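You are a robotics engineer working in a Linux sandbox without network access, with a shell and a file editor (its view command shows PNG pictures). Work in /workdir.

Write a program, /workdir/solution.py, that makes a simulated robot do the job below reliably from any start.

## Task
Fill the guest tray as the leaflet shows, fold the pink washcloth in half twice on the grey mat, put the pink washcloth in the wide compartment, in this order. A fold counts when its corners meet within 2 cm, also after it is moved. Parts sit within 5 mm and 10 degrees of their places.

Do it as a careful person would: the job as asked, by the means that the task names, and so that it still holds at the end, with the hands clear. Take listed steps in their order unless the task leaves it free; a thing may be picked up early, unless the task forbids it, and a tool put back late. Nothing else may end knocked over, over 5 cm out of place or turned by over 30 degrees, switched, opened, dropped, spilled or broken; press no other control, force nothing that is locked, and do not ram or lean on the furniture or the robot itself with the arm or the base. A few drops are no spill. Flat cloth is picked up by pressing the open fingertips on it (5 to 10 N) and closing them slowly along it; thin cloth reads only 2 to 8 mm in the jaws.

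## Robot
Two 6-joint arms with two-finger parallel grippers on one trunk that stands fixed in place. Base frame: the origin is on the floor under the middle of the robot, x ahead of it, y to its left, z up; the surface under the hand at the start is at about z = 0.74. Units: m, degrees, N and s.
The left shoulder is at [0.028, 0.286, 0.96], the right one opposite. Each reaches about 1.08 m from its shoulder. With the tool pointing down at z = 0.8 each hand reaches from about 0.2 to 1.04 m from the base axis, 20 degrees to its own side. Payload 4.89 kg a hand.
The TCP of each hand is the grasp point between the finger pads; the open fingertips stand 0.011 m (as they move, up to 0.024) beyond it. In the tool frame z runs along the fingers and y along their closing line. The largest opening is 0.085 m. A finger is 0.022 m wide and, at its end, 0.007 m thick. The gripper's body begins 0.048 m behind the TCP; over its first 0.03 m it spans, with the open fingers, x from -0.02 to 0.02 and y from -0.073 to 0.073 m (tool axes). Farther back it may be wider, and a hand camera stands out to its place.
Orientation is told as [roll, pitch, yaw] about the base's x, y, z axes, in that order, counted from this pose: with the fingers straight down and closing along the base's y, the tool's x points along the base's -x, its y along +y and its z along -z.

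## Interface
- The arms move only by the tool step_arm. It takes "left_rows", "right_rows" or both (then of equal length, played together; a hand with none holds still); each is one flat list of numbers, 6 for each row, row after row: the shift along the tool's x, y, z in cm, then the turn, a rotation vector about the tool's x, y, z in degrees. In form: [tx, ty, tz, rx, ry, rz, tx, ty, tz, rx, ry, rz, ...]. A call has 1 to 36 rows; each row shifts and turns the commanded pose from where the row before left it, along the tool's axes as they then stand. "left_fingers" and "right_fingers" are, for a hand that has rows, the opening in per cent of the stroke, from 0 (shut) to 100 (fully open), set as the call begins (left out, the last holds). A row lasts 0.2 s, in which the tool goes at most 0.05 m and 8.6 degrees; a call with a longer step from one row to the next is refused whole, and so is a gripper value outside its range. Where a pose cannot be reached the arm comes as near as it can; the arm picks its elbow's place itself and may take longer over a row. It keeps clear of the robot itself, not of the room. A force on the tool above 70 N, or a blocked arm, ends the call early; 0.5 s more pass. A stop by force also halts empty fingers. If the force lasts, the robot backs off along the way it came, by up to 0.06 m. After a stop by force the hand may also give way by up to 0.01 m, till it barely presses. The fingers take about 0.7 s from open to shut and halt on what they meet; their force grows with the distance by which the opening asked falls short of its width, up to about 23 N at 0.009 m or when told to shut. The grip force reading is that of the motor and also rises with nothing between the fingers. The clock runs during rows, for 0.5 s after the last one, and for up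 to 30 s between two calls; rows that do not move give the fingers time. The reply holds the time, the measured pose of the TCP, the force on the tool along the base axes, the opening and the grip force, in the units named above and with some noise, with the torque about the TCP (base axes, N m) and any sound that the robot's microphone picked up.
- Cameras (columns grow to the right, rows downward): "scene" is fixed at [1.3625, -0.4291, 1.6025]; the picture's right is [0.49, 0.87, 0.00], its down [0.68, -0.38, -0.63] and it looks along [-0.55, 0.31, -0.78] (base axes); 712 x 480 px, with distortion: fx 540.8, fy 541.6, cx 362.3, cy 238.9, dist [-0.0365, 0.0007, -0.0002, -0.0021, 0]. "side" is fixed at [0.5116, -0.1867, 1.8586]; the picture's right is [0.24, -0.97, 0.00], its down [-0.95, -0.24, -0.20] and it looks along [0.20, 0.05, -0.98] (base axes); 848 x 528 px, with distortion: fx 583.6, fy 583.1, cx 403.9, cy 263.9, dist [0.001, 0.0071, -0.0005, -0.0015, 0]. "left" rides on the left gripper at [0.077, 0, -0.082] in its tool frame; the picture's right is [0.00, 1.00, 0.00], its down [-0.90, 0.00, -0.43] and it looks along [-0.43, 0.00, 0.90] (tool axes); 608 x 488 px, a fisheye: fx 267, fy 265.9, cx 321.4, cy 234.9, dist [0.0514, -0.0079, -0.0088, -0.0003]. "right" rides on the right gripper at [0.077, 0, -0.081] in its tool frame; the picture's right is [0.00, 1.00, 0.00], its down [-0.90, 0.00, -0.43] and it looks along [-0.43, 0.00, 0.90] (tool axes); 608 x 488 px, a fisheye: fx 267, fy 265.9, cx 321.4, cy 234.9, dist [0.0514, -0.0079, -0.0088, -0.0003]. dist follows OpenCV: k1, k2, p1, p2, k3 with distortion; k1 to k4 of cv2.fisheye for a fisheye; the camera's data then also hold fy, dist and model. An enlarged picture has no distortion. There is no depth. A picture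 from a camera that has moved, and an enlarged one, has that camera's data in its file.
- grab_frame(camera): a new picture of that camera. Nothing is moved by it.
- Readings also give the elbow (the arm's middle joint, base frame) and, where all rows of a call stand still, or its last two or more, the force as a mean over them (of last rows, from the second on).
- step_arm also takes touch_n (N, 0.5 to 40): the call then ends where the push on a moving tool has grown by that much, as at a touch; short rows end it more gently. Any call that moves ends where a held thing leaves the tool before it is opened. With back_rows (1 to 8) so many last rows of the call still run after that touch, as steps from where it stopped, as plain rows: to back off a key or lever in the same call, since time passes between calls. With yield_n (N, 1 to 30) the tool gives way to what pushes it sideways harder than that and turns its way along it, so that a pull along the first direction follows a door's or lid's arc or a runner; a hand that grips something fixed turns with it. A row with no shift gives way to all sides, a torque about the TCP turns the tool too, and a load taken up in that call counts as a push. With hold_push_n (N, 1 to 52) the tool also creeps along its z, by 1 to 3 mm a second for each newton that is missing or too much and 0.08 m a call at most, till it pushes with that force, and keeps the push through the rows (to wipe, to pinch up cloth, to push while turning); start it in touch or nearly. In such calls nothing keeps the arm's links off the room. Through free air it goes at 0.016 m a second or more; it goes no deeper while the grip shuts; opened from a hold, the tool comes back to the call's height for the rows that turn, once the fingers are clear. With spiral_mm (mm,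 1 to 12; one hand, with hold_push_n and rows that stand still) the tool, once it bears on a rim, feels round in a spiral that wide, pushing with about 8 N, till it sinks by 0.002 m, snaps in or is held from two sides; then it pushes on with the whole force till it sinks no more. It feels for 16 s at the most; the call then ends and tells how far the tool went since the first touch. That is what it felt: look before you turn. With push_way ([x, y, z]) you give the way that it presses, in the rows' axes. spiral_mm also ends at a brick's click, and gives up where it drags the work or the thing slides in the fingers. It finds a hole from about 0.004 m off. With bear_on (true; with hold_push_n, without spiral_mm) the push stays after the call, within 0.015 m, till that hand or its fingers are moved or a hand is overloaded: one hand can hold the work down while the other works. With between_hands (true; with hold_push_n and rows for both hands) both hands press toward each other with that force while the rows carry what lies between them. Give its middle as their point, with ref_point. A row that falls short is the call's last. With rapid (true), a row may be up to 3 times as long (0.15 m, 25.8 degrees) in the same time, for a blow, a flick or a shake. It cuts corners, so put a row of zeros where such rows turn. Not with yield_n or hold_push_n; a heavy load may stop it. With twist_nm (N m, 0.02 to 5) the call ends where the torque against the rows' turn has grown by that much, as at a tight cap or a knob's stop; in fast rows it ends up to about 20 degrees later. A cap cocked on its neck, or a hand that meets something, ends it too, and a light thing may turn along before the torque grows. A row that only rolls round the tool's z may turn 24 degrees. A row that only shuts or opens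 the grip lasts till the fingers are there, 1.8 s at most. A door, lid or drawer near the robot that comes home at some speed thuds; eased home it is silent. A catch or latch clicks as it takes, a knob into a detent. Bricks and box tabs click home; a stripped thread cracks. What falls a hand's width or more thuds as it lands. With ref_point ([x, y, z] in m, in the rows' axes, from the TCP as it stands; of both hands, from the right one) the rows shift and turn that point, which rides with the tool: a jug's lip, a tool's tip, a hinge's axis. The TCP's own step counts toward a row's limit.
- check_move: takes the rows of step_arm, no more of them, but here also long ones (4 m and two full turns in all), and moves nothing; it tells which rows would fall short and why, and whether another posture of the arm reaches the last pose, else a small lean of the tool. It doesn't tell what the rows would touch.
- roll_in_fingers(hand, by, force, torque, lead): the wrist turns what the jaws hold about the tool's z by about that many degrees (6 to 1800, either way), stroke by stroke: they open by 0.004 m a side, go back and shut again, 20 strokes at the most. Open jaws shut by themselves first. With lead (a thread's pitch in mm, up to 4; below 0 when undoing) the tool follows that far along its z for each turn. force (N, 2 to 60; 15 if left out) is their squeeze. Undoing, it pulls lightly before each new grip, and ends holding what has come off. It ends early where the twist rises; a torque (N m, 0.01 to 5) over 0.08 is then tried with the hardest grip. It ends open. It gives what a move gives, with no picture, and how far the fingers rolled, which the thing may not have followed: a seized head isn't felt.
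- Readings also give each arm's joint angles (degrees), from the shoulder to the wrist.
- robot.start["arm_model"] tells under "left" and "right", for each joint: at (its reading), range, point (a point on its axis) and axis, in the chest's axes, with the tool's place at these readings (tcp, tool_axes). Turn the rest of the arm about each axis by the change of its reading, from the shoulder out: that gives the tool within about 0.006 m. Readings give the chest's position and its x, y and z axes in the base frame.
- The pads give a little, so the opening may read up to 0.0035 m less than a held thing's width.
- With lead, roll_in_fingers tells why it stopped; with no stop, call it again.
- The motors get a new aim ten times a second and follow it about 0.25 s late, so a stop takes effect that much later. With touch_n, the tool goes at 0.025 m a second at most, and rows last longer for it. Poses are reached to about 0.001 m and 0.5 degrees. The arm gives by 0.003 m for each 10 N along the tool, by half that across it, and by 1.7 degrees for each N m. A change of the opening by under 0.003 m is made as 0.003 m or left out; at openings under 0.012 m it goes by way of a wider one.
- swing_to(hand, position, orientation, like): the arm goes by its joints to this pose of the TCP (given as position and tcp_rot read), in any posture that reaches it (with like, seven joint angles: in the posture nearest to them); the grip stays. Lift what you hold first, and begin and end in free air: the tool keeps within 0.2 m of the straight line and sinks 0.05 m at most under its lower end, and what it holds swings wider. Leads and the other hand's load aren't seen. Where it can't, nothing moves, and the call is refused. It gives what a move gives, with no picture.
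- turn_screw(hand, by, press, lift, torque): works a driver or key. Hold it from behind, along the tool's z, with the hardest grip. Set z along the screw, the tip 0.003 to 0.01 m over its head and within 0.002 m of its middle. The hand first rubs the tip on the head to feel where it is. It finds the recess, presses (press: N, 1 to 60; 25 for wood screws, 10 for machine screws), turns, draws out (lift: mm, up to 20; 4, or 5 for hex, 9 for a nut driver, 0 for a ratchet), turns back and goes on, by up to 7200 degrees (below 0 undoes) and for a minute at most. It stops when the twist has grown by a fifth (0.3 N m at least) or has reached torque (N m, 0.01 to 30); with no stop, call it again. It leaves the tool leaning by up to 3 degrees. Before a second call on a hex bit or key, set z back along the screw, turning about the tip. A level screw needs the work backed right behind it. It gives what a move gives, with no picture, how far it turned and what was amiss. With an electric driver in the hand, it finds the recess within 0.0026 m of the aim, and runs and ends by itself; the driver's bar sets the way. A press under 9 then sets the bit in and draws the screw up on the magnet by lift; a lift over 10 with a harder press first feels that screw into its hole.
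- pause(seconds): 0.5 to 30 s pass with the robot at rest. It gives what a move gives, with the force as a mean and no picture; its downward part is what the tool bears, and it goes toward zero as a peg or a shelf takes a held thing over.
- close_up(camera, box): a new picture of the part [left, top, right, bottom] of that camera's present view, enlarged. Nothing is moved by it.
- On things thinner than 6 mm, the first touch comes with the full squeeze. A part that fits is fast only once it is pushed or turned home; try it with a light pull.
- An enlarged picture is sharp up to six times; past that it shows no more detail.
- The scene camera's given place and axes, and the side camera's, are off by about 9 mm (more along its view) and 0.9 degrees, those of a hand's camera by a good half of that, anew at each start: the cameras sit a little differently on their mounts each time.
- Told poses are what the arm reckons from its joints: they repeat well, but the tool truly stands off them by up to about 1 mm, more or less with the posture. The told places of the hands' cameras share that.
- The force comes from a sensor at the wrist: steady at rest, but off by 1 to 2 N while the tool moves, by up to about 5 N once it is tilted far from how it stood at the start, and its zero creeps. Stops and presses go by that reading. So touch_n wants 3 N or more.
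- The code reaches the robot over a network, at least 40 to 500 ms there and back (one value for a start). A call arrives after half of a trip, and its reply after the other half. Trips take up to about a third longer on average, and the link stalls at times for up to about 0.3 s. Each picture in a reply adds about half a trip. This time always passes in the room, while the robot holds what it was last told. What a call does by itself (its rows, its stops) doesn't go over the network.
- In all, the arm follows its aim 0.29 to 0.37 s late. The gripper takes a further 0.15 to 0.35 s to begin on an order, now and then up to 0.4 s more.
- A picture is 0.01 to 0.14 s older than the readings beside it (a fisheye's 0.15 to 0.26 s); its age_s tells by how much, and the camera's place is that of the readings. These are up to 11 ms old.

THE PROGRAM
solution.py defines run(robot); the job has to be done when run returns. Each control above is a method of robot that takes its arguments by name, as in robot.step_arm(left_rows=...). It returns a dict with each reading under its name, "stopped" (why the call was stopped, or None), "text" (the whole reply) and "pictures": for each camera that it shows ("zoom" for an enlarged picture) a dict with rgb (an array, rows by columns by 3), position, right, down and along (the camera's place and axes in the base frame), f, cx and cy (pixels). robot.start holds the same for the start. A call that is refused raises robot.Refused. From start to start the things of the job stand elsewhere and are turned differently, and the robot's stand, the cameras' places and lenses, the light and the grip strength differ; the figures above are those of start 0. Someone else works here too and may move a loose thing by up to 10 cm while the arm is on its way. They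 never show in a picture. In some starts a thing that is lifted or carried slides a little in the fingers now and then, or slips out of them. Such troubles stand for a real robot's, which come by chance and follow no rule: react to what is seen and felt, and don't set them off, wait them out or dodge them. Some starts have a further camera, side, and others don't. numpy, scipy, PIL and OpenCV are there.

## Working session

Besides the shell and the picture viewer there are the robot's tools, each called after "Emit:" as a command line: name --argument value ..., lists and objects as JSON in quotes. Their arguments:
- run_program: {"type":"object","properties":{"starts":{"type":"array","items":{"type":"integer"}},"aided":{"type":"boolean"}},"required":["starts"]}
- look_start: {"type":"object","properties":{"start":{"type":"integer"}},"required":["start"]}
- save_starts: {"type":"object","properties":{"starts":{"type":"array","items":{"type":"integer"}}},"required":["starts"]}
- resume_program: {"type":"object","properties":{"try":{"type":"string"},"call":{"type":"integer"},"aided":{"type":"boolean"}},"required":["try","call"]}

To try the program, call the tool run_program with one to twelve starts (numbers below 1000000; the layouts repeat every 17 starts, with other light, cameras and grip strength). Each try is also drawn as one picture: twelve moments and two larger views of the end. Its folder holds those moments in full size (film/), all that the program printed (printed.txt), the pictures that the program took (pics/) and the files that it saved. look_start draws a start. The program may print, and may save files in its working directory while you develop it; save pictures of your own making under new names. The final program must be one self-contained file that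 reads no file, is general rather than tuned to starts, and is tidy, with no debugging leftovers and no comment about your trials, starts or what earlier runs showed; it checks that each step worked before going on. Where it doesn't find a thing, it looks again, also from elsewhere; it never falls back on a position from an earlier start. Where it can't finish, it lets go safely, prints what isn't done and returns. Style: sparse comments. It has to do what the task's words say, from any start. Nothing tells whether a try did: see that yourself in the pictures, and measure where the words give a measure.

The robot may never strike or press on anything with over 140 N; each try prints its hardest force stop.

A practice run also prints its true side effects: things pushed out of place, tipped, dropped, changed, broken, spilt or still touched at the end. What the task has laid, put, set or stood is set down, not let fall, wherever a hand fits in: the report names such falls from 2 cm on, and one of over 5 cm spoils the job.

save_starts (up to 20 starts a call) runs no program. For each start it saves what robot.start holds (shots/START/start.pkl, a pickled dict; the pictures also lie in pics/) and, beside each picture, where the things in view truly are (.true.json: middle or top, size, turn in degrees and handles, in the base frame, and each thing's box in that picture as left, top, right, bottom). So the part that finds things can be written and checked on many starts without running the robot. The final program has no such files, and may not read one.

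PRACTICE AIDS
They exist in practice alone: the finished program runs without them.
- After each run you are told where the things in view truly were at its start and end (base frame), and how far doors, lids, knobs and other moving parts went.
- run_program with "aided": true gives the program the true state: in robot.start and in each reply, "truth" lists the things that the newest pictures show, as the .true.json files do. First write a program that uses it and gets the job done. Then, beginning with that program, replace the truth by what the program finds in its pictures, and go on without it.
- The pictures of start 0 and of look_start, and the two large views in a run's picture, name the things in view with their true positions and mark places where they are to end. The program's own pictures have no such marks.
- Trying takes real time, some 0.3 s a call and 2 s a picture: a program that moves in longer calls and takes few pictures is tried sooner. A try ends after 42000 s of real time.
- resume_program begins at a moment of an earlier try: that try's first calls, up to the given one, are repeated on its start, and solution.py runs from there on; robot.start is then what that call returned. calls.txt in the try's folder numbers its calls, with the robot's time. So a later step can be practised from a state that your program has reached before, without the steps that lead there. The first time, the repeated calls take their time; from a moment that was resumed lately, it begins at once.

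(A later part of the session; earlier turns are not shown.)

```bash
cd /workdir && cat src/a_base.py src/b_things.py
```

```text
"""Fill the guest tray as its leaflet shows, fold the washcloth twice and lay it in the tray."""
from collections import namedtuple
from functools import lru_cache

import cv2
import numpy as np
from scipy.spatial import ConvexHull
from scipy.spatial.transform import Rotation

UP = np.array([0.0, 0.0, 1.0])
TABLE_Z = 0.74


class Trouble(Exception):
    """A step that could not be done."""


class Mishap(Trouble):
    """A step went wrong, but may be tried again after a new look."""


# ---------------------------------------------------------------- geometry

def vec(*parts):
    return np.hstack(parts).astype(float)


def unit(v):
    return v / np.maximum(np.linalg.norm(v, axis=-1, keepdims=True), 1e-12)


def turn(degrees):
    return Rotation.from_rotvec(np.radians(degrees)).as_matrix()


def turn_of(matrix):
    return np.degrees(Rotation.from_matrix(matrix).as_rotvec())


def wrap(degrees, period=360.0):
    return (degrees + period / 2) % period - period / 2


def frame(position=(0, 0, 0), axes=None, yaw=0.0):
    pose = np.eye(4)
    pose[:3, :3] = turn(UP * yaw) if axes is None else axes
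    pose[:3, 3] = position
    return pose


def place_of(pose):
    return pose[:3, 3].copy()


def yaw_of(pose):
    return np.degrees(np.arctan2(pose[1, 0], pose[0, 0]))


def lean_of(pose):
    return np.degrees(np.arccos(np.clip(pose[2, 2], -1, 1)))


def shifted(pose, by):
    return frame(pose[:3, 3] + by, pose[:3, :3])


def nudged(pose, step):
    """The pose after a shift (m) and a turn (degrees) in its own axes."""
    return pose @ frame(step[:3], turn(step[3:]))


def carry(pose, points):
    return np.asarray(points) @ pose[:3, :3].T + pose[:3, 3]


def inverse(pose):
    return frame(-pose[:3, :3].T @ pose[:3, 3], pose[:3, :3].T)


def ring(radius, z, x=0.0, y=0.0, count=40):
    a = np.arange(count) * 2 * np.pi / count
    return np.column_stack([x + radius * np.cos(a), y + radius * np.sin(a), np.full(count, z)])


def oblong(length, width, z, corner=0.0, x=0.0, y=0.0):
    a = np.radians(np.add.outer([0, 90, 180, 270], np.linspace(0, 90, 5) if corner else [45]))
    side = np.array([[1, 1], [-1, 1], [-1, -1], [1, -1]])[:, None]
    xy = side * [length / 2 - corner, width / 2 - corner] + corner * np.dstack([np.cos(a), np.sin(a)])
    xy = xy.reshape(-1, 2) + [x, y]
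    return np.column_stack([xy, np.full(len(xy), z)])


def lathe(*profile):
    return np.vstack([ring(radius, z) for radius, z in profile])


def block(length, width, foot, top, corner=0.0, edge=0.0):
    layers = []
    for a in np.radians([0, 30, 60, 90]) if edge else [0.0]:
        inset, rise = edge * (1 - np.cos(a)), edge * (1 - np.sin(a))
        for z in (foot + rise, top - rise):
            layers.append(oblong(length - 2 * inset, width - 2 * inset, z, corner and max(corner - inset, 1e-4)))
    return np.vstack(layers)


def box(xs, ys, zs):
    return np.array([[x, y, z] for x in xs for y in ys for z in zs], float)


def resample(loop, spacing):
    """Evenly spaced points on a closed line, with its direction there."""
    step = np.roll(loop, -1, axis=0) - loop
    ends = np.cumsum(np.linalg.norm(step, axis=1))
    at = np.arange(spacing / 2, ends[-1], spacing)
    k = np.searchsorted(ends, at)
    way = unit(step)[k]
    return loop[k] + step[k] - way * (ends[k] - at)[:, None], way


class Solid:
    """The convex hull of some points."""

    def __init__(self, points):
        hull = ConvexHull(points)
        self.points = points[hull.vertices]
        self.planes = np.unique(hull.equations.round(6), axis=0)

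    def hides(self, points, eye, grow):
        """Which of the points have the solid between them and the eye."""
        depth = points @ self.planes[:, :3].T + self.planes[:, 3] - grow
        rate = (eye - points) @ self.planes[:, :3].T
        at = -depth / np.where(np.abs(rate) < 1e-12, 1e-12, rate)
        enter = np.where(rate < 0, at, 0).max(axis=1)
        leave = np.where(rate >= 0, at, 1).min(axis=1)
        return np.maximum(enter, 0) < np.minimum(leave, 1)


class Shape:
    """Convex parts, whose outlines show in a picture, and lines that show where they are not hidden."""

    def __init__(self, parts=(), lines=()):
        self.parts = [Solid(p) for p in parts]
        self.lines = list(lines)

    def hides(self, pose, points, eye, grow):
        back = inverse(pose)
        points, eye = carry(back, points), carry(back, eye)
        hidden = np.zeros(len(points), bool)
        for part in self.parts:
            hidden |= part.hides(points, eye, grow)
        return hidden

    def edges(self, pose, view, spacing):
        """Points on the edges that the view can show and their directions, in the shape's axes."""
        loops = list(self.lines)
        for part in self.parts:
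            pixels = view.project(carry(pose, part.points)).astype(np.float32)
            loops.append(part.points[cv2.convexHull(pixels, returnPoints=False)[:, 0]])
        points, ways = (np.vstack(a) for a in zip(*(resample(loop, spacing) for loop in loops)))
        keep = ~self.hides(pose, carry(pose, points), view.eye, -0.0003)
        return points[keep], ways[keep]


# ---------------------------------------------------------------- the things

def outside(a, b):
    """Signed distance from a corner, given those from its two sides."""
    return np.hypot(np.maximum(a, 0), np.maximum(b, 0)) + np.minimum(np.maximum(a, b), 0)


class Looks:
    """What to search a plan for: level outlines, painted places, and the turns that look different."""

    def __init__(self, outlines, paints=(), yaws=(0,), least=0.2):
        self.outlines, self.paints, self.yaws, self.least = outlines, paints, yaws, least


class Body:
    """A thing's shape and looks, and its bulk as prisms (length, width, corner, foot, top, x, y)."""

    def __init__(self, name, shape, looks, bulk):
        self.name, self.shape, self.looks = name, shape, looks
        self.bulk = [tuple(b) + (0, 0)[len(b) - 5:] for b in bulk]
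        self.height = max(b[4] for b in bulk)
        self.skin = np.vstack([
            resample(oblong(length, width, z, corner, x, y), 0.008)[0]
            for length, width, corner, foot, top, x, y in self.bulk for z in np.linspace(foot, top, 3)])

    def gaps(self, pose, points):
        local = carry(inverse(pose), points)
        gaps = np.inf
        for length, width, corner, foot, top, x, y in self.bulk:
            a = np.abs(local[..., 0] - x) - length / 2 + corner
            b = np.abs(local[..., 1] - y) - width / 2 + corner
            side = outside(a, b) - corner
            gaps = np.minimum(gaps, outside(side, np.maximum(foot - local[..., 2], local[..., 2] - top)))
        return gaps


# The fingertips' height on a part, its width there, and the yaw of the closing line unless it is round.
Hold = namedtuple("Hold", "height width across", defaults=[None])


class Part(Body):
    """A thing that goes into the tray.

    seat: its place in the tray's axes; entry: how far above that it first meets its hole.
    holds: best first.
    """

    def __init__(self, name, shape, looks, bulk, seat, entry, holds):
        super().__init__(name, shape, looks, bulk)
        self.seat, self.entry, self.holds = frame(seat), entry, [Hold(*hold) for hold in holds]
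        self.round = self.holds[0].across is None
        self.middle = UP * self.height / 2


def column(width, foot, top):
    return width, width, width / 2, foot, top


FLOOR, INSERT_TOP, RIM = 0.006, 0.020, 0.028
WELL = INSERT_TOP - FLOOR


# Lightness, redness and blueness against the table's wood, and how far each may differ.
PAINTS = {
    "white": ((0.3, -0.14, 0.22), (0.25, 0.06, 0.07)), "bristles": ((0.0, -0.1, 0.11), (0.4, 0.04, 0.05)),
    "orange": ((-0.2, 0.26, -0.32), (0.3, 0.08, 0.13)), "blue": ((-0.17, -0.38, 0.47), (0.3, 0.13, 0.12)),
    "green": ((-0.2, -0.35, -0.1), (0.3, 0.11, 0.12)), "yellow": ((-0.2, 0.03, -0.62), (0.35, 0.08, 0.2)),
    "teal": ((-0.8, -0.8, 0.22), (0.55, 0.3, 0.12)), "purple": ((0.1, 0.0, 0.5), (0.35, 0.07, 0.1)),
    "brown": ((-0.6, 0.16, 0.04), (0.35, 0.12, 0.12)), "pink": ((-0.2, 0.24, 0.12), (0.45, 0.1, 0.07)),
    "grey": ((-0.2, -0.21, 0.28), (0.35, 0.09, 0.09))}
HALF_TURN = range(0, 180, 10)


def patch(length, width, z):
    return box(np.arange(-length / 2, length / 2 + 1e-4, 0.002), np.arange(-width / 2, width / 2 + 1e-4, 0.002), [z])


def bottle(name, paint, along):
    shape = Shape([lathe((0.014, 0), (0.015, 0.001), (0.015, 0.0237)),
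                   lathe((0.0152, 0.0237), (0.0152, 0.056), (0.014, 0.059), (0.0082, 0.0678)),
                   lathe((0.00955, 0.0683), (0.00955, 0.081), (0.0085, 0.082))],
                  [ring(0.0152, 0.0315), ring(0.0152, 0.0467)])
    looks = Looks([ring(0.0093, 0.08)], [("white", patch(0.008, 0.008, 0.08)), (paint, ring(0.012, 0.058))])
    return Part(name, shape, looks, [column(0.030, 0, 0.061), column(0.019, 0.061, 0.082)], (along, 0.070, FLOOR),
                WELL, [(0.036, 0.030), (0.044, 0.030), (0.068, 0.0186)])


BRUSH = Part("nail brush",
             Shape([block(0.080, 0.028, 0, 0.014, 0.003, 0.003),
                    np.vstack([oblong(0.069, 0.021, 0.014), oblong(0.0705, 0.0216, 0.028, 0.001)])],
                   [ring(0.0026, 0.028, x, y, 12)[1::2] for x in (-0.033, 0.033) for y in (-0.009, -0.003, 0.003, 0.009)]),
             Looks([oblong(0.080, 0.028, 0.012)],
                   [("bristles", patch(0.068, 0.016, 0.026)), ("brown", resample(oblong(0.078, 0.026, 0.006), 0.002)[0])],
                   HALF_TURN),
             [(0.080, 0.028, 0.002, 0, 0.028)], (0.079, 0.018, FLOOR), WELL, [(0.016, 0.023, 90)])
DISH = Part("soap dish",
            Shape([np.vstack([block(0.053, 0.075, 0, 0.003, 0.005, 0.001),
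                              block(0.054, 0.076, 0.020, 0.022, 0.005, 0.0007)])],
                  [oblong(0.0484, 0.0704, 0.022, 0.002)]),
            Looks([oblong(0.054, 0.076, 0.02, 0.005)], [("white", patch(0.048, 0.070, 0.02))], HALF_TURN, 0.48),
            [(0.054, 0.076, 0.005, 0, 0.022)], (0.138, -0.052, FLOOR), WELL, [(0.0155, 0.054, 0), (0.008, 0.076, 90)])
SOAP = Part("guest soap",
            Shape([block(0.042, 0.064, 0, 0.022, 0.0055, 0.0055)]),
            Looks([oblong(0.042, 0.064, 0.016, 0.005)], [("purple", patch(0.036, 0.058, 0.02))], HALF_TURN, 0.4),
            [(0.042, 0.064, 0.005, 0, 0.022)], (0.138, -0.052, FLOOR + 0.012), 0.010,
            [(0.011, 0.042, 0), (0.006, 0.064, 90)])
BALM = Part("lip balm",
            Shape([lathe((0.0083, 0), (0.0083, 0.0378)), lathe((0.0085, 0.0378), (0.0085, 0.055), (0.0075, 0.056))]),
            Looks([ring(0.0085, 0.054)],
                  [("white", patch(0.008, 0.008, 0.054)), ("yellow", patch(0.008, 0.008, 0.012))]),
            [column(0.017, 0, 0.056)], (0.151, 0.018, FLOOR), WELL, [(0.032, 0.017), (0.042, 0.017)])
CUP = Part("rinsing cup",
           Shape([lathe((0.0234, 0), (0.0244, 0.001), (0.0274, 0.0744), (0.0268, 0.075))], [ring(0.0246, 0.075)]),
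           Looks([ring(0.0265, 0.074)], [("teal", ring(0.023, 0.074))], least=0.4),
           [column(0.055, 0, 0.075)], (0.063, -0.052, FLOOR), WELL, [(0.048, 0.054), (0.058, 0.054)])
LID = Part("cup lid",
           Shape([lathe((0.021, 0), (0.021, 0.0064)),
                  lathe((0.0276, 0.0064), (0.028, 0.0068), (0.028, 0.0106), (0.0276, 0.011)),
                  lathe((0.008, 0.011), (0.008, 0.026), (0.007, 0.027))]),
           Looks([ring(0.028, 0.01)], [("white", patch(0.036, 0.036, 0.01))], least=0.55),
           [column(0.056, 0, 0.011), column(0.016, 0.011, 0.027)], (0.063, -0.052, FLOOR + 0.069), 0.006,
           [(0.013, 0.016)])
SHAMPOO = bottle("shampoo bottle", "orange", 0.053)
CONDITIONER = bottle("conditioner bottle", "blue", 0.101)
LOTION = bottle("lotion bottle", "green", 0.149)
LEAFLET_ORDER = [BRUSH, DISH, SOAP, BALM, CUP, LID, LOTION, CONDITIONER, SHAMPOO]

HOLES = [ring(0.016, INSERT_TOP, *p.seat[:2, 3]) for p in (SHAMPOO, CONDITIONER, LOTION)] + [
    ring(0.0095, INSERT_TOP, *BALM.seat[:2, 3]), ring(0.026, INSERT_TOP, *CUP.seat[:2, 3]),
    oblong(0.082, 0.030, INSERT_TOP, 0, *BRUSH.seat[:2, 3]), oblong(0.056, 0.078, INSERT_TOP, 0, *DISH.seat[:2, 3])]
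INSERT_MIDDLE = vec(0.101, 0, INSERT_TOP)
COMPARTMENT_MIDDLE = vec(-0.076, 0, FLOOR)
TRAY = Body("guest tray", Shape(lines=HOLES),
            Looks(HOLES + [oblong(0.370, 0.214, INSERT_TOP)], yaws=range(0, 360, 3), least=0.4),
            [(0.370, 0.214, 0, 0, FLOOR), (0.152, 0.2, 0, 0, INSERT_TOP, 0.101, 0),
             (0.370, 0.008, 0, 0, RIM, 0, 0.103), (0.370, 0.008, 0, 0, RIM, 0, -0.103),
             (0.008, 0.214, 0, 0, RIM, 0.181, 0), (0.008, 0.214, 0, 0, RIM, -0.181, 0)])
MAT_SIDE, MAT_TOP = 0.308, 0.003
MAT = Body("grey mat", Shape([block(MAT_SIDE, MAT_SIDE, 0, MAT_TOP)]),
           Looks([oblong(MAT_SIDE, MAT_SIDE, MAT_TOP)],
                 [("grey", resample(oblong(MAT_SIDE - 0.014, MAT_SIDE - 0.014, MAT_TOP), 0.003)[0])], range(-44, 46, 2)),
           [(MAT_SIDE, MAT_SIDE, 0, 0, MAT_TOP)])


# ---------------------------------------------------------------- the robot's build

STROKE, LONGEST = 0.085, 0.810
DOWN = np.diag([-1.0, 1.0, -1.0])
SIDE = {"left": 1, "right": -1}


def other(hand):
    return "left" if hand == "right" else "right"


def shoulder(hand):
    return vec(0.06, 0.42 * SIDE[hand], 0.96)


def tool_axes(yaw=0.0, tilt=0.0):
    """Fingers down, turned by yaw, then tilted about their closing line away from the camera's side."""
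    return turn(UP * yaw) @ turn([0, -tilt, 0]) @ DOWN


def posture(hand, pose):
    """Distance from shoulder to wrist and the last joint's angle, for a pose of the tool."""
    wrist = place_of(pose) - 0.2421 * pose[:3, 2] - shoulder(hand)
    heading = np.arctan2(wrist[1], wrist[0]) + SIDE[hand] * np.arcsin(min(0.134 / np.hypot(*wrist[:2]), 1))
    across = vec(-np.sin(heading), np.cos(heading), 0)
    link = unit(np.cross(pose[:3, 2], across))
    forearm = wrist - 0.1 * link
    span = np.linalg.norm(forearm - across * (across @ forearm))
    return span, np.degrees(np.arctan2(link @ -pose[:3, 1], link @ -pose[:3, 0]))


def reachable(hand, pose, spare=0.0):
    span, roll = posture(hand, pose)
    return 0.3 < span < LONGEST - spare and abs(roll) < 168


def tip_length(opening):
    """How far the fingertips stand beyond the TCP."""
    return np.sqrt(0.0575 ** 2 - (opening / 2 - 0.0057) ** 2) - 0.033


def finger_boxes(opening):
    inner, tip = opening / 2, tip_length(opening)
    one = [((-0.011, 0.011), (inner, inner + 0.0075), (tip - 0.038, tip)),
           ((-0.008, 0.008), (inner, inner + 0.014), (tip - 0.038, tip - 0.008)),
           ((-0.0195, 0.0195), (inner, inner + 0.016), (tip - 0.056, tip - 0.038)),
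           ((-0.014, 0.014), (inner, inner + 0.032), (tip - 0.060, tip - 0.042)),
           ((-0.020, 0.020), (0, max(inner + 0.032, 0.068)), (-0.095, tip - 0.060))]
    return one + [(xs, (-ys[1], -ys[0]), zs) for xs, ys, zs in one]


WRIST_BOXES = [((-0.054, 0.04), (-0.04, 0.04), (-0.16, -0.076)), ((0.04, 0.103), (-0.016, 0.016), (-0.115, -0.075))]


@lru_cache(None)
def hand_skin(opening):
    """Points on the gripper, its wrist and its camera, in the tool's axes."""
    return np.vstack([box(*(np.linspace(a, b, 2 + int((b - a) / 0.016)) for a, b in spans))
                      for spans in finger_boxes(opening) + WRIST_BOXES])
```

```bash
cd /workdir && cat src/c_vision.py src/d_finding.py
```

```text
# ---------------------------------------------------------------- pictures

class Camera:
    """What is learnt about a camera: how it sits off its told pose, and the tone it gives the table's wood."""

    def __init__(self):
        self.mount, self.wood = np.zeros(6), np.zeros(3)


class View:
    def __init__(self, picture, camera, cover=()):
        self.picture, self.camera, self.cover = picture, camera, list(cover)
        self.told = frame(picture["position"], np.column_stack([picture[k] for k in ("right", "down", "along")]))
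        self.height, self.width = picture["rgb"].shape[:2]
        self.tones = cv2.GaussianBlur(np.log(picture["rgb"].astype(np.float32) + 20), (0, 0), 0.8)

    @property
    def pose(self):
        return nudged(self.told, self.camera.mount)

    @property
    def eye(self):
        return place_of(self.pose)

    def project(self, points, pose=None):
        pose = self.pose if pose is None else pose
        local = (points - pose[:3, 3]) @ pose[:3, :3]
        x, y, z = local[..., 0], local[..., 1], local[..., 2]
        p = self.picture
        if p.get("model") == "fisheye":
            off = np.hypot(x, y) + 1e-12
            angle = np.minimum(np.arctan2(off, z), 1.45)
            scale = angle * np.polyval(vec(p["dist"][3::-1], 1), angle ** 2) / off
            x, y = x * scale, y * scale
        else:
            x, y = x / np.maximum(z, 1e-3), y / np.maximum(z, 1e-3)
            if "dist" in p:
                k1, k2, p1, p2, k3 = p["dist"]
                r = np.minimum(x * x + y * y, 1.5)
                scale = 1 + r * (k1 + r * (k2 + r * k3))
                x, y = (x * scale + 2 * p1 * x * y + p2 * (r + 2 * x * x),
                        y * scale + 2 * p2 * x * y + p1 * (r + 2 * y * y))
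        return np.stack([p["cx"] + p["f"] * x, p["cy"] + p.get("fy", p["f"]) * y], axis=-1)

    def holds(self, pixels, border=3):
        u, v = pixels[..., 0], pixels[..., 1]
        inside = (u > border) & (v > border) & (u < self.width - 1 - border) & (v < self.height - 1 - border)
        if self.picture.get("model") == "fisheye":
            inside &= np.hypot(u - self.picture["cx"], v - self.picture["cy"]) < 1.08 * self.picture["f"]
        return inside

    def shows(self, points, others=()):
        seen = self.holds(self.project(points))
        for shape, pose in self.cover + list(others):
            seen[seen] = ~shape.hides(pose, points[seen], self.eye, 0.0015)
        return seen

    def pixel_size(self, point):
        return np.linalg.norm(point - self.eye) / self.picture["f"]


def sample(image, pixels):
    pixels = pixels.astype(np.float32)
    return cv2.remap(image, pixels[..., 0], pixels[..., 1], cv2.INTER_LINEAR, borderMode=cv2.BORDER_REPLICATE)


def nearest_edges(view, pixels, normals, reach):
    """Offset along each normal to the best edge within reach (pixels), and whether there is one."""
    at = np.arange(-np.ceil(reach) - 2, np.ceil(reach) + 2.1, 0.5)
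    tones = sample(view.tones, pixels[:, None] + at[:, None] * normals[:, None])
    slope = np.linalg.norm(tones[:, 2:] - tones[:, :-2], axis=2)
    before, middle, after = slope[:, :-2], slope[:, 1:-1], slope[:, 2:]
    at = at[2:-2]
    floor = np.percentile(slope, 25, axis=1)[:, None]
    peak = (middle >= before) & (middle > after) & (middle > 0.02) & (middle > 1.5 * floor)
    worth = peak * np.sqrt(middle) * np.exp(-0.5 * (at / (0.6 * reach)) ** 2)
    rows, k = np.arange(len(pixels)), worth.argmax(axis=1)
    a, b, c = before[rows, k], middle[rows, k], after[rows, k]
    return at[k] + 0.25 * (a - c) / np.minimum(a - 2 * b + c, -1e-9), peak[rows, k]


def match_edges(shape, pose, view, others, reach):
    size = view.pixel_size(place_of(pose))
    points, ways = shape.edges(pose, view, max(4 * size, 0.0012))
    keep = view.shows(carry(pose, points), others)
    points, ways = points[keep], ways[keep]
    if not len(points):
        return points, np.zeros((0, 2)), np.zeros((0, 2)), 0
    pixels = view.project(carry(pose, points))
    normals = unit(view.project(carry(pose, points + 1e-4 * ways)) - pixels)[:, ::-1] * [1, -1]
    offset, found = nearest_edges(view, pixels, normals, max(reach / size, 1.5))
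    return points[found], (pixels + offset[:, None] * normals)[found], normals[found], len(points)


def fit(shape, pose, views, slack, reaches=(0.003, 0.002, 0.001, 0.0006), others=(), pivot=None,
        mount_slack=None, seen=None):
    """Move the shape till its edges lie on those of the views; gives its pose and the share of edges met.

    slack says how far the pose may be off, in its own axes or the pivot's. With mount_slack the camera's mount
    is fitted too; seen then gives the pose at which the shape appears in each view to begin with.
    """
    pivot = pose if pivot is None else pivot
    rest = inverse(pivot) @ pose
    mount = views[0].camera.mount
    slack = vec(slack, np.zeros(6) if mount_slack is None else mount_slack)
    free = np.flatnonzero(slack)
    state = vec(np.zeros(6), mount)

    def misses(state):
        moved = nudged(pivot, state[:6]) @ rest
        return np.concatenate([
            ((view.project(carry(moved, points), None if mount_slack is None else nudged(view.told, state[6:]))
              - pixels) * normals).sum(axis=1) for view, (points, pixels, normals, _) in zip(views, matches)])

    for reach in reaches:
        poses, seen = seen or [nudged(pivot, state[:6]) @ rest] * len(views), None
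        matches = [match_edges(shape, at, view, others, reach) for at, view in zip(poses, views)]
        miss = misses(state)
        if len(miss) < 12:
            return pose, 0.0
        slopes = np.column_stack([(misses(state + 1e-3 * slack * (np.arange(12) == k)) - miss) * 1e3 for k in free])
        step = np.zeros(len(free))
        for _ in range(10):
            left = miss + slopes @ step
            spread = max(0.4, 1.2 * np.median(np.abs(left)))
            weight = 0.5 / (1 + (left / spread) ** 2) ** 1.5
            step = -np.linalg.solve(slopes.T @ (slopes * weight[:, None]) + np.eye(len(free)),
                                    slopes.T @ (miss * weight) + state[free] / slack[free])
        state[free] += step * slack[free]
        if mount_slack is not None:
            mount[:] = state[6:]
    limit = max(0.8, 0.00035 / views[0].pixel_size(place_of(pose)))
    share = np.sum(np.abs(misses(state)) < limit) / sum(m[3] for m in matches)
    return nudged(pivot, state[:6]) @ rest, share


CROSS = np.array([[0, 0], [1, 0], [-1, 0], [0, 1], [0, -1]])
PATCH = box(range(-2, 3), range(-2, 3), [0])[:, :2]


def best_fit(shape, starts, view, slack, others=(), pivot=None):
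    """The best of the fits from several starts; a later one has to be clearly better than the first."""
    fits = [fit(shape, start, [view], slack, others=others, pivot=pivot) for start in starts]
    best = max(fits, key=lambda found: found[1])
    return best if best[1] > fits[0][1] + 0.03 else fits[0]


# ---------------------------------------------------------------- finding things

def shade(tones, camera):
    """Lightness, redness and blueness, counted from those of the table's wood."""
    red, green, blue = np.moveaxis(tones - camera.wood, -1, 0)
    return np.stack([(red + green + blue) / 3, red - green, blue - green], axis=-1)


def likeness(tones, camera, paint):
    middle, spread = PAINTS[paint]
    return np.exp(-2 * (np.maximum(np.abs(shade(tones, camera) - middle) / spread - 1, 0) ** 2).sum(axis=-1))


class Plan:
    """A patch of the table as seen from straight above, at any height, drawn from some views."""

    def __init__(self, views, low, high, cell=0.002):
        self.views, self.cell, self.layers = views, cell, {}
        self.grid = np.stack(np.meshgrid(*(np.arange(a, b, cell) for a, b in zip(low, high)), indexing="ij"), -1)

    def points(self, height):
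        return np.dstack([self.grid, np.full(self.grid.shape[:2], TABLE_Z + height)])

    def layer(self, height, paint=None):
        """How much each cell looks like the paint; with none, the way that edges run there (doubled angle)."""
        if (height, paint) not in self.layers:
            points, total, weights = self.points(height), 0, 1e-6
            for view in self.views:
                pixels = view.project(points)
                tones = sample(view.tones, pixels)
                weight = (view.holds(pixels) * unit(view.eye - points)[..., 2] ** (1 if paint else 5))[..., None]
                if paint:
                    value = likeness(tones, view.camera, paint)[..., None]
                else:
                    a, b = np.gradient(tones, axis=(0, 1))
                    value = np.dstack([(a * a - b * b).sum(-1), 2 * (a * b).sum(-1)])
                    value /= (a * a + b * b).sum(-1)[..., None] + 0.03 ** 2
                total, weights = total + weight * value, weights + weight
            self.layers[height, paint] = cv2.GaussianBlur((total / weights).astype(np.float32), (0, 0), 0.8)
        return self.layers[height, paint]

    def gather(self, layer, points, weights):
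        """The weighted mean of a layer over the points, laid around each cell in turn."""
        cells = np.round(points[:, :2] / self.cell).astype(int)
        half = np.abs(cells).max()
        kernel = np.zeros((2 * half + 1,) * 2, np.float32)
        np.add.at(kernel, tuple((cells + half).T), weights / len(points))
        return cv2.filter2D(layer, -1, kernel, borderType=cv2.BORDER_CONSTANT)

    def score(self, looks, yaw):
        spin = turn(UP * yaw).T
        points, ways = (np.vstack(a) @ spin for a in zip(*(resample(loop, self.cell) for loop in looks.outlines)))
        grain = self.layer(points[0, 2])
        score = np.maximum(self.gather(grain[..., 0], points, ways[:, 1] ** 2 - ways[:, 0] ** 2)
                           + self.gather(grain[..., 1], points, -2 * ways[:, 0] * ways[:, 1]), 0)
        for paint, points in looks.paints:
            score *= np.sqrt(np.maximum(self.gather(self.layer(points[0, 2], paint), points @ spin, 1.0), 0.01))
        return score

    def find(self, body, yaws=None, taken=()):
        """The likeliest pose of the body that is not where another thing is, and its score."""
        yaws = body.looks.yaws if yaws is None else yaws
        scores = np.stack([self.score(body.looks, yaw) for yaw in yaws])
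        for thing, pose in taken:
            scores[:, thing.gaps(pose, self.points(0.002)) < 0.006] = 0
        k, i, j = np.unravel_index(scores.argmax(), scores.shape)
        return frame(vec(self.grid[i, j], TABLE_Z), yaw=yaws[k]), scores[k, i, j]
```

```bash
cd /workdir && cat src/e_rig.py src/f_table.py
```

```text
# ---------------------------------------------------------------- moving and looking

LENS = vec(0.077, 0, -0.082)
LENS_AXES = np.array([[0, 1, 0], [-0.902, 0, -0.431], [-0.431, 0, 0.902]]).T


def lean_and_yaw(pose):
    axis = np.cross(-UP, pose[:3, 2])
    lean = unit(axis) * np.degrees(np.arctan2(np.linalg.norm(axis), -pose[2, 2]))
    return lean, yaw_of(turn(-lean) @ pose[:3, :3] @ DOWN)


def line(hand, start, end, step=0.045):
    """Poses from start to end, easing in and out, turning the way the last joint allows."""
    (lean0, yaw0), (lean1, yaw1) = lean_and_yaw(start), lean_and_yaw(end)
    roll = posture(hand, end)[1] - posture(hand, start)[1]
    swing = roll + wrap(yaw1 - yaw0 - roll)
    shift = place_of(end) - place_of(start)
    rows = max(np.linalg.norm(shift) / step, (abs(swing) + np.linalg.norm(lean1 - lean0)) / 7.5)
    count = int(np.ceil(rows)) + 2 if rows > 0.25 else 1
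    pace = np.minimum(np.minimum(np.arange(1, count + 1), np.arange(count, 0, -1)), 3)
    poses = [frame(place_of(start) + s * shift, turn(lean0 + s * (lean1 - lean0)) @ tool_axes(yaw0 + s * swing))
             for s in np.cumsum(pace) / pace.sum()]
    return [within_reach(hand, pose, spare=0) for pose in poses[:-1]] + [end]


def viewpoint(target, distance, yaw=0.0, tilt=0.0):
    """The tool's pose from which its camera has the target in sight, clear of the fingers."""
    axes = tool_axes(yaw, tilt)
    return frame(target - axes @ (LENS + distance * unit(vec(-0.3, 0, 1))), axes)


def within_reach(hand, pose, pivot=None, spare=0.004):
    """The pose, tilted away from the shoulder about the pivot as far as the arm needs."""
    pivot = place_of(pose) if pivot is None else pivot
    axis = unit(np.cross(pivot - shoulder(hand), UP))
    for tilt in np.arange(0, 45, 0.5):
        tilted = frame(pivot, turn(axis * tilt)) @ shifted(pose, -pivot)
        if posture(hand, tilted)[0] < LONGEST - spare:
            break
    return tilted


class Rig:
    def __init__(self, robot):
        self.robot, self.now = robot, robot.start
        self.cameras = {hand: Camera() for hand in SIDE}
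        self.asked = dict.fromkeys(SIDE, STROKE)

    def pose(self, hand):
        angles = Rotation.from_euler("xyz", self.now[hand + "_tcp_rot"], degrees=True)
        return frame(self.now[hand + "_position"], angles.as_matrix() @ DOWN)

    def opening(self, hand):
        return self.now[hand + "_opening"]

    def holds_something(self, hand):
        return self.opening(hand) > self.asked[hand] + 0.003

    def play(self, paths, openings=None, **options):
        """Run the hands through their poses together; gives the reason if that was cut short."""
        count = max(len(path) for path in paths.values())
        for first in range(0, count, 36):
            call = dict(options)
            for hand, path in paths.items():
                last, rows = path[first - 1 if first <= len(path) else -1] if first else self.pose(hand), []
                for k in range(first, min(first + 36, count)):
                    pose = path[min(k, len(path) - 1)]
                    step = inverse(last) @ pose
                    rows += vec(100 * place_of(step), turn_of(step[:3, :3])).round(4).tolist()
                    last = pose
                call[hand + "_rows"] = rows
                if openings and hand in openings:
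                    self.asked[hand] = openings[hand]
                    call[hand + "_fingers"] = float(np.clip(100 * openings[hand] / STROKE, 0, 100))
            self.now = self.robot.step_arm(**call)
            if self.now["stopped"]:
                return self.now["stopped"]
        return None

    def go(self, routes, step=0.045, openings=None, rest=1):
        """Take each hand through its waypoints and come to rest."""
        paths = {}
        for hand, route in routes.items():
            path = [self.pose(hand)]
            for pose in route:
                if np.abs(pose - path[-1]).max() > 1e-4 or len(path) == 1:
                    path += line(hand, path[-1], pose, step)
            paths[hand] = path[1:] + path[-1:] * rest
        stop = self.play(paths, openings)
        if stop:
            raise Mishap(stop)
        for hand, path in paths.items():
            if np.linalg.norm(place_of(path[-1]) - place_of(self.pose(hand))) > 0.015:
                raise Mishap(f"the {hand} hand did not get where it was sent")

    def feel(self, hand, goal, step=0.002, force=4.5):
        """Creep straight to the goal, stopping at a touch."""
        start = place_of(self.pose(hand))
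        count = int(np.linalg.norm(place_of(goal) - start) / step) + 1
        path = [frame(place, goal[:3, :3]) for place in np.linspace(start, place_of(goal), count + 1)[1:]]
        return self.play({hand: path + [goal]}, touch_n=force)

    def grip(self, openings):
        return self.play({hand: [self.pose(hand)] for hand in openings}, openings)

    def look(self, hand, around=None):
        """A picture from the hand's camera; enlarged to hold the given points, if there are any."""
        tool = self.pose(hand)
        cover = [(Shape([box(*spans) for spans in finger_boxes(self.opening(hand))]), tool)]
        if around is None:
            return View(self.robot.grab_frame(camera=hand)["pictures"][hand], self.cameras[hand], cover)
        wide = View(self.robot.start["pictures"][hand], self.cameras[hand])
        pixels = wide.project(around, nudged(tool @ frame(LENS, LENS_AXES), self.cameras[hand].mount))
        middle, half = (pixels.max(axis=0) + pixels.min(axis=0)) / 2, np.maximum(np.ptp(pixels, axis=0) / 2 + 8, 50)
        corners = np.clip([middle - half, middle + half], 0, [wide.width - 1, wide.height - 1])
        reply = self.robot.close_up(camera=hand, box=[int(c) for c in corners.ravel()])
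        return View(reply["pictures"]["zoom"], self.cameras[hand], cover)


# ---------------------------------------------------------------- what is where

TABLE_AREA = vec(0.5, -0.68), vec(1.05, 0.62)
ON_TABLE = vec(0.01, 0.01, 0.0005, 0, 0, 3)
MOUNT_SLACK = vec(0.004, 0.004, 0.008, 0.5, 0.5, 0.5)
FIND_ORDER = [CUP, SOAP, LOTION, CONDITIONER, SHAMPOO, BALM, LID, DISH, BRUSH]
SWEEPS = (0.78, 0), (0.72, 15), (0.66, 25)
PARKED = {hand: frame((0.5, 0.52 * side, 1.05), tool_axes()) for hand, side in SIDE.items()}


class Table:
    """The poses of the tray, the mat and the parts, kept up by looking."""

    def __init__(self, rig):
        self.rig, self.at, self.seated, self.trodden = rig, {}, [], []

    def things(self, *but):
        poses = {**self.at, **{part: self.at[TRAY] @ part.seat for part in self.seated}}
        return [(body, pose) for body, pose in poses.items() if body not in but]

    def hiders(self, *but):
        return [(body.shape, pose) for body, pose in self.things(TRAY, MAT, *but)]

    def safe_height(self, *but):
        return max([TABLE_Z + 0.082] + [pose[2, 3] + body.height for body, pose in self.things(*but)]) + 0.02

    def clearance(self, points, *but):
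        """How near the points come to the things, or to the leaflet that leans back behind the tray."""
        back = carry(self.at[TRAY], oblong(0.37, 0.214, 0))[:, 0].max() + 0.01
        least = (back + 0.36 * (points[:, 2] - TABLE_Z) - points[:, 0]).min()
        for body, pose in self.things(*but):
            if body is TRAY or np.linalg.norm(points[0, :2] - pose[:2, 3]) < 0.25:
                least = min(least, body.gaps(pose, points).min())
        return least

    def loose_near(self, place, distance):
        gaps = {body: np.linalg.norm(pose[:2, 3] - place[:2]) for body, pose in self.at.items() if isinstance(body, Part)}
        return sorted((part for part in gaps if gaps[part] < distance), key=gaps.get)

    def free_spots(self, part, near):
        """Roomy places for the part, nearest first; they lie among the things, and so on the table."""
        corners = [carry(pose, body.skin)[:, :2] for body, pose in self.things()] + self.trodden
        planes = ConvexHull(np.vstack(corners)).equations
        spots = box(np.arange(0.6, 0.86, 0.015), np.arange(-0.55, 0.4, 0.015), [TABLE_Z])
        spots = spots[(spots[:, :2] @ planes[:, :2].T + planes[:, 2]).max(axis=1) < -0.02]
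        spots = spots[np.linalg.norm((spots - shoulder("right"))[:, :2], axis=1) < 0.86]
        room = np.min([body.gaps(pose, spots) for body, pose in self.things(part)], axis=0)
        room -= np.linalg.norm(part.skin[:, :2], axis=1).max()
        cost = 0.1 * np.linalg.norm((spots - near)[:, :2], axis=1) - np.minimum(room, 0.04)
        chosen = []
        for k in np.argsort(cost):
            if room[k] > 0.004 and all(np.linalg.norm(spots[k] - spot) > 0.025 for spot in chosen):
                chosen.append(spots[k])
        return chosen[:40]

    def aloft(self, hand, tool, below=0.035):
        """The pose raised till a point that far below it passes over everything."""
        return within_reach(hand, shifted(tool, UP * max(self.safe_height() + below - tool[2, 3], 0)))

    def travel(self, hand, tool, below=0.035, opening=None, rest=1):
        """Take the hand over everything to above a pose, and the other one out of its way."""
        routes = {name: [self.aloft(name, self.rig.pose(name), below if name == hand else 0.035)] for name in SIDE}
        routes[hand].append(self.aloft(hand, tool, below))
        routes[other(hand)].append(PARKED[other(hand)])
        self.rig.go(routes, openings=opening and {hand: opening}, rest=rest)

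    def withdraw(self):
        routes = {}
        for hand in SIDE:
            pose = self.rig.pose(hand)
            routes[hand] = line(hand, pose, self.aloft(hand, pose, 0.06), 0.03)
        self.rig.play(routes)

    def let_go(self):
        """Lower whatever a hand still holds till it rests on something, open the hand and rise."""
        rig = self.rig
        for hand in SIDE:
            if rig.holds_something(hand):
                pose = rig.pose(hand)
                rig.feel(hand, shifted(pose, UP * min(TABLE_Z + 0.04 - pose[2, 3], 0)), 0.005)
                rig.grip({hand: min(rig.opening(hand) + 0.02, STROKE)})
        self.withdraw()

    def sweep(self, x=0.78, tilt=0.0):
        views = {hand: [] for hand in SIDE}
        for y in (0.0, 0.26):
            self.rig.go({hand: [frame((x, y - 0.13 + 0.25 * side, 1.05), tool_axes(0, tilt))]
                           for hand, side in SIDE.items()})
            for hand in SIDE:
                views[hand].append(self.rig.look(hand))
        return views

    def survey(self):
        for x, tilt in SWEEPS:
            views = self.sweep(x, tilt)
            self.learn_wood(views)
            found = {body: Plan(views[hand], TABLE_AREA[0], TABLE_AREA[1] + [0.15, 0], 0.003).find(body)
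                     for body, hand in ((TRAY, "right"), (MAT, "left"))}
            note_found(found)
            if all(score > body.looks.least for body, (_, score) in found.items()):
                break
        else:
            raise Trouble("the tray and the mat were not both found")
        self.at = {body: pose for body, (pose, _) in found.items()}
        self.learn_wood(views)
        self.calibrate("right", TRAY, oblong(0.17, 0.21, INSERT_TOP, 0, INSERT_MIDDLE[0]), 0.25)
        self.calibrate("left", MAT, oblong(MAT_SIDE + 0.02, MAT_SIDE + 0.02, MAT_TOP), 0.32)
        self.find_parts(views["left"] + views["right"], *TABLE_AREA, FIND_ORDER)

    def learn_wood(self, views):
        """Most of what lies before the robot, apart from the things already known, is bare table."""
        bare = box(np.arange(0.66, 1.0, 0.01), np.arange(-0.5, 0.5, 0.01), [TABLE_Z])
        for body, pose in self.things():
            bare = bare[body.gaps(pose, bare) > 0.01]
        for hand in SIDE:
            self.rig.cameras[hand].wood = np.median(np.vstack([
                sample(view.tones, view.project(bare[view.shows(bare) & (unit(view.eye - bare)[:, 2] > 0.7)])[None])[0]
                for view in views[hand]]), axis=0)

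    def calibrate(self, hand, body, window, distance):
        """Look at the body from three sides, to learn how the hand's camera sits on its mount."""
        window, views = carry(self.at[body], window), []
        heading = np.degrees(np.arctan2(*(window.mean(axis=0) - shoulder(hand))[1::-1]))
        for yaw, tilt in ((65, -5), (0, 25), (-65, -5)):
            pose = viewpoint(window.mean(axis=0), distance, heading + yaw, tilt)
            while posture(hand, pose)[0] > LONGEST - 0.02:
                pose = shifted(pose, -0.01 * turn(UP * heading)[:, 0])
            self.rig.go({hand: [pose], other(hand): [PARKED[other(hand)]]}, rest=3)
            views.append(self.rig.look(hand, window))

        def find(depth):
            self.rig.cameras[hand].mount[2] = depth
            return [self.around(view, self.at[body], 0.24).find(body, yaw_of(self.at[body]) + np.arange(-2, 3))
                    for view in views]

        depth = max(np.arange(-0.024, 0.025, 0.008), key=lambda depth: sum(score for _, score in find(depth)))
        fits = [(view, *fit(body.shape, pose, [view], vec(0.01, 0.01, 0.01, 1, 1, 3), (0.008, 0.004, 0.002, 0.001)))
                for view, (pose, _) in zip(views, find(depth))]
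        good = [(view, pose) for view, pose, share in fits if share > max(0.4, 0.75 * max(f[2] for f in fits))]
        if len(good) < 2:
            raise Trouble(f"the {body.name} could not be measured")
        views, seen = zip(*good)
        self.at[body], _ = fit(body.shape, self.at[body], views, ON_TABLE, (0.001, 0.002, 0.001, 0.0006),
                               mount_slack=MOUNT_SLACK, seen=seen)

    @staticmethod
    def around(view, pose, half):
        return Plan([view], pose[:2, 3] - half, pose[:2, 3] + half)

    def find_parts(self, views, low, high, parts):
        """Search an area for the parts and note where they are; gives those that were seen."""
        plan, seen = Plan(views, low, high), []
        for part in sorted(parts, key=FIND_ORDER.index):
            taken = self.things(MAT, *(p for p in parts if p not in seen))
            pose, score = plan.find(part, taken=taken)
            if score > part.looks.least:
                near = [view for view in views if unit(view.eye - place_of(pose))[2] > 0.6]
                self.at[part] = fit(part.shape, pose, near, ON_TABLE, (0.003, 0.002))[0] if near else pose
                seen.append(part)
        return seen

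    def search(self, part):
        """Look all over the table, from several sides if need be, till the part is seen."""
        missing = [p for p in LEAFLET_ORDER if p not in self.seated]
        for x, tilt in SWEEPS:
            views = self.sweep(x, tilt)
            if part in self.find_parts(views["left"] + views["right"], *TABLE_AREA, missing):
                return
        raise Trouble(f"the {part.name} was not found")

    def review(self, view, middle):
        """Look for the loose parts near a place again, as someone may have moved them."""
        return self.find_parts([view], middle[:2] - 0.17, middle[:2] + 0.17, self.loose_near(middle, 0.12))

    def refind_tray(self, view, others=()):
        others = self.hiders() + list(others)
        pose, share = fit(TRAY.shape, self.at[TRAY], [view], ON_TABLE * [0.2, 0.2, 1, 0, 0, 0.2], others=others)
        if share < 0.45:
            pose, _ = self.around(view, self.at[TRAY], 0.33).find(TRAY, yaw_of(self.at[TRAY]) + np.arange(-39, 40, 3))
            pose, share = fit(TRAY.shape, pose, [view], ON_TABLE, (0.005, 0.003, 0.002, 0.001), others)
            if share > 0.45:
                self.at[TRAY] = pose
        return share > 0.45

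    def look_at_tray(self):
        for yaw in (0, 40, -40):
            target = carry(self.at[TRAY], INSERT_MIDDLE)
            self.travel("right", within_reach("right", viewpoint(target, 0.3, yaw, 10), target), opening=STROKE, rest=2)
            if self.refind_tray(self.rig.look("right")):
                return
        raise Trouble("the tray was not found again")

    def sees_seated(self, hand, part):
        """Whether the part shows in its place, from where the hand is or else from beside it."""
        seat = self.at[TRAY] @ part.seat
        for yaw in (None, 40, -40):
            if yaw:
                self.travel(hand, within_reach(hand, viewpoint(place_of(seat), 0.25, yaw, 10), place_of(seat)),
                            opening=STROKE, rest=3)
            view = self.rig.look(hand, carry(seat, np.vstack([part.skin, ring(0.06, part.entry)])))
            pose, share = fit(part.shape, seat, [view], vec(0.002, 0.002, 0.002, 1, 1, 2), others=self.hiders(part))
            note("seated", part, pose, share, view)
            if share > 0.4 and np.linalg.norm((pose - seat)[:3, 3]) < 0.005 and lean_of(pose) < 10:
                return True
        return False
```

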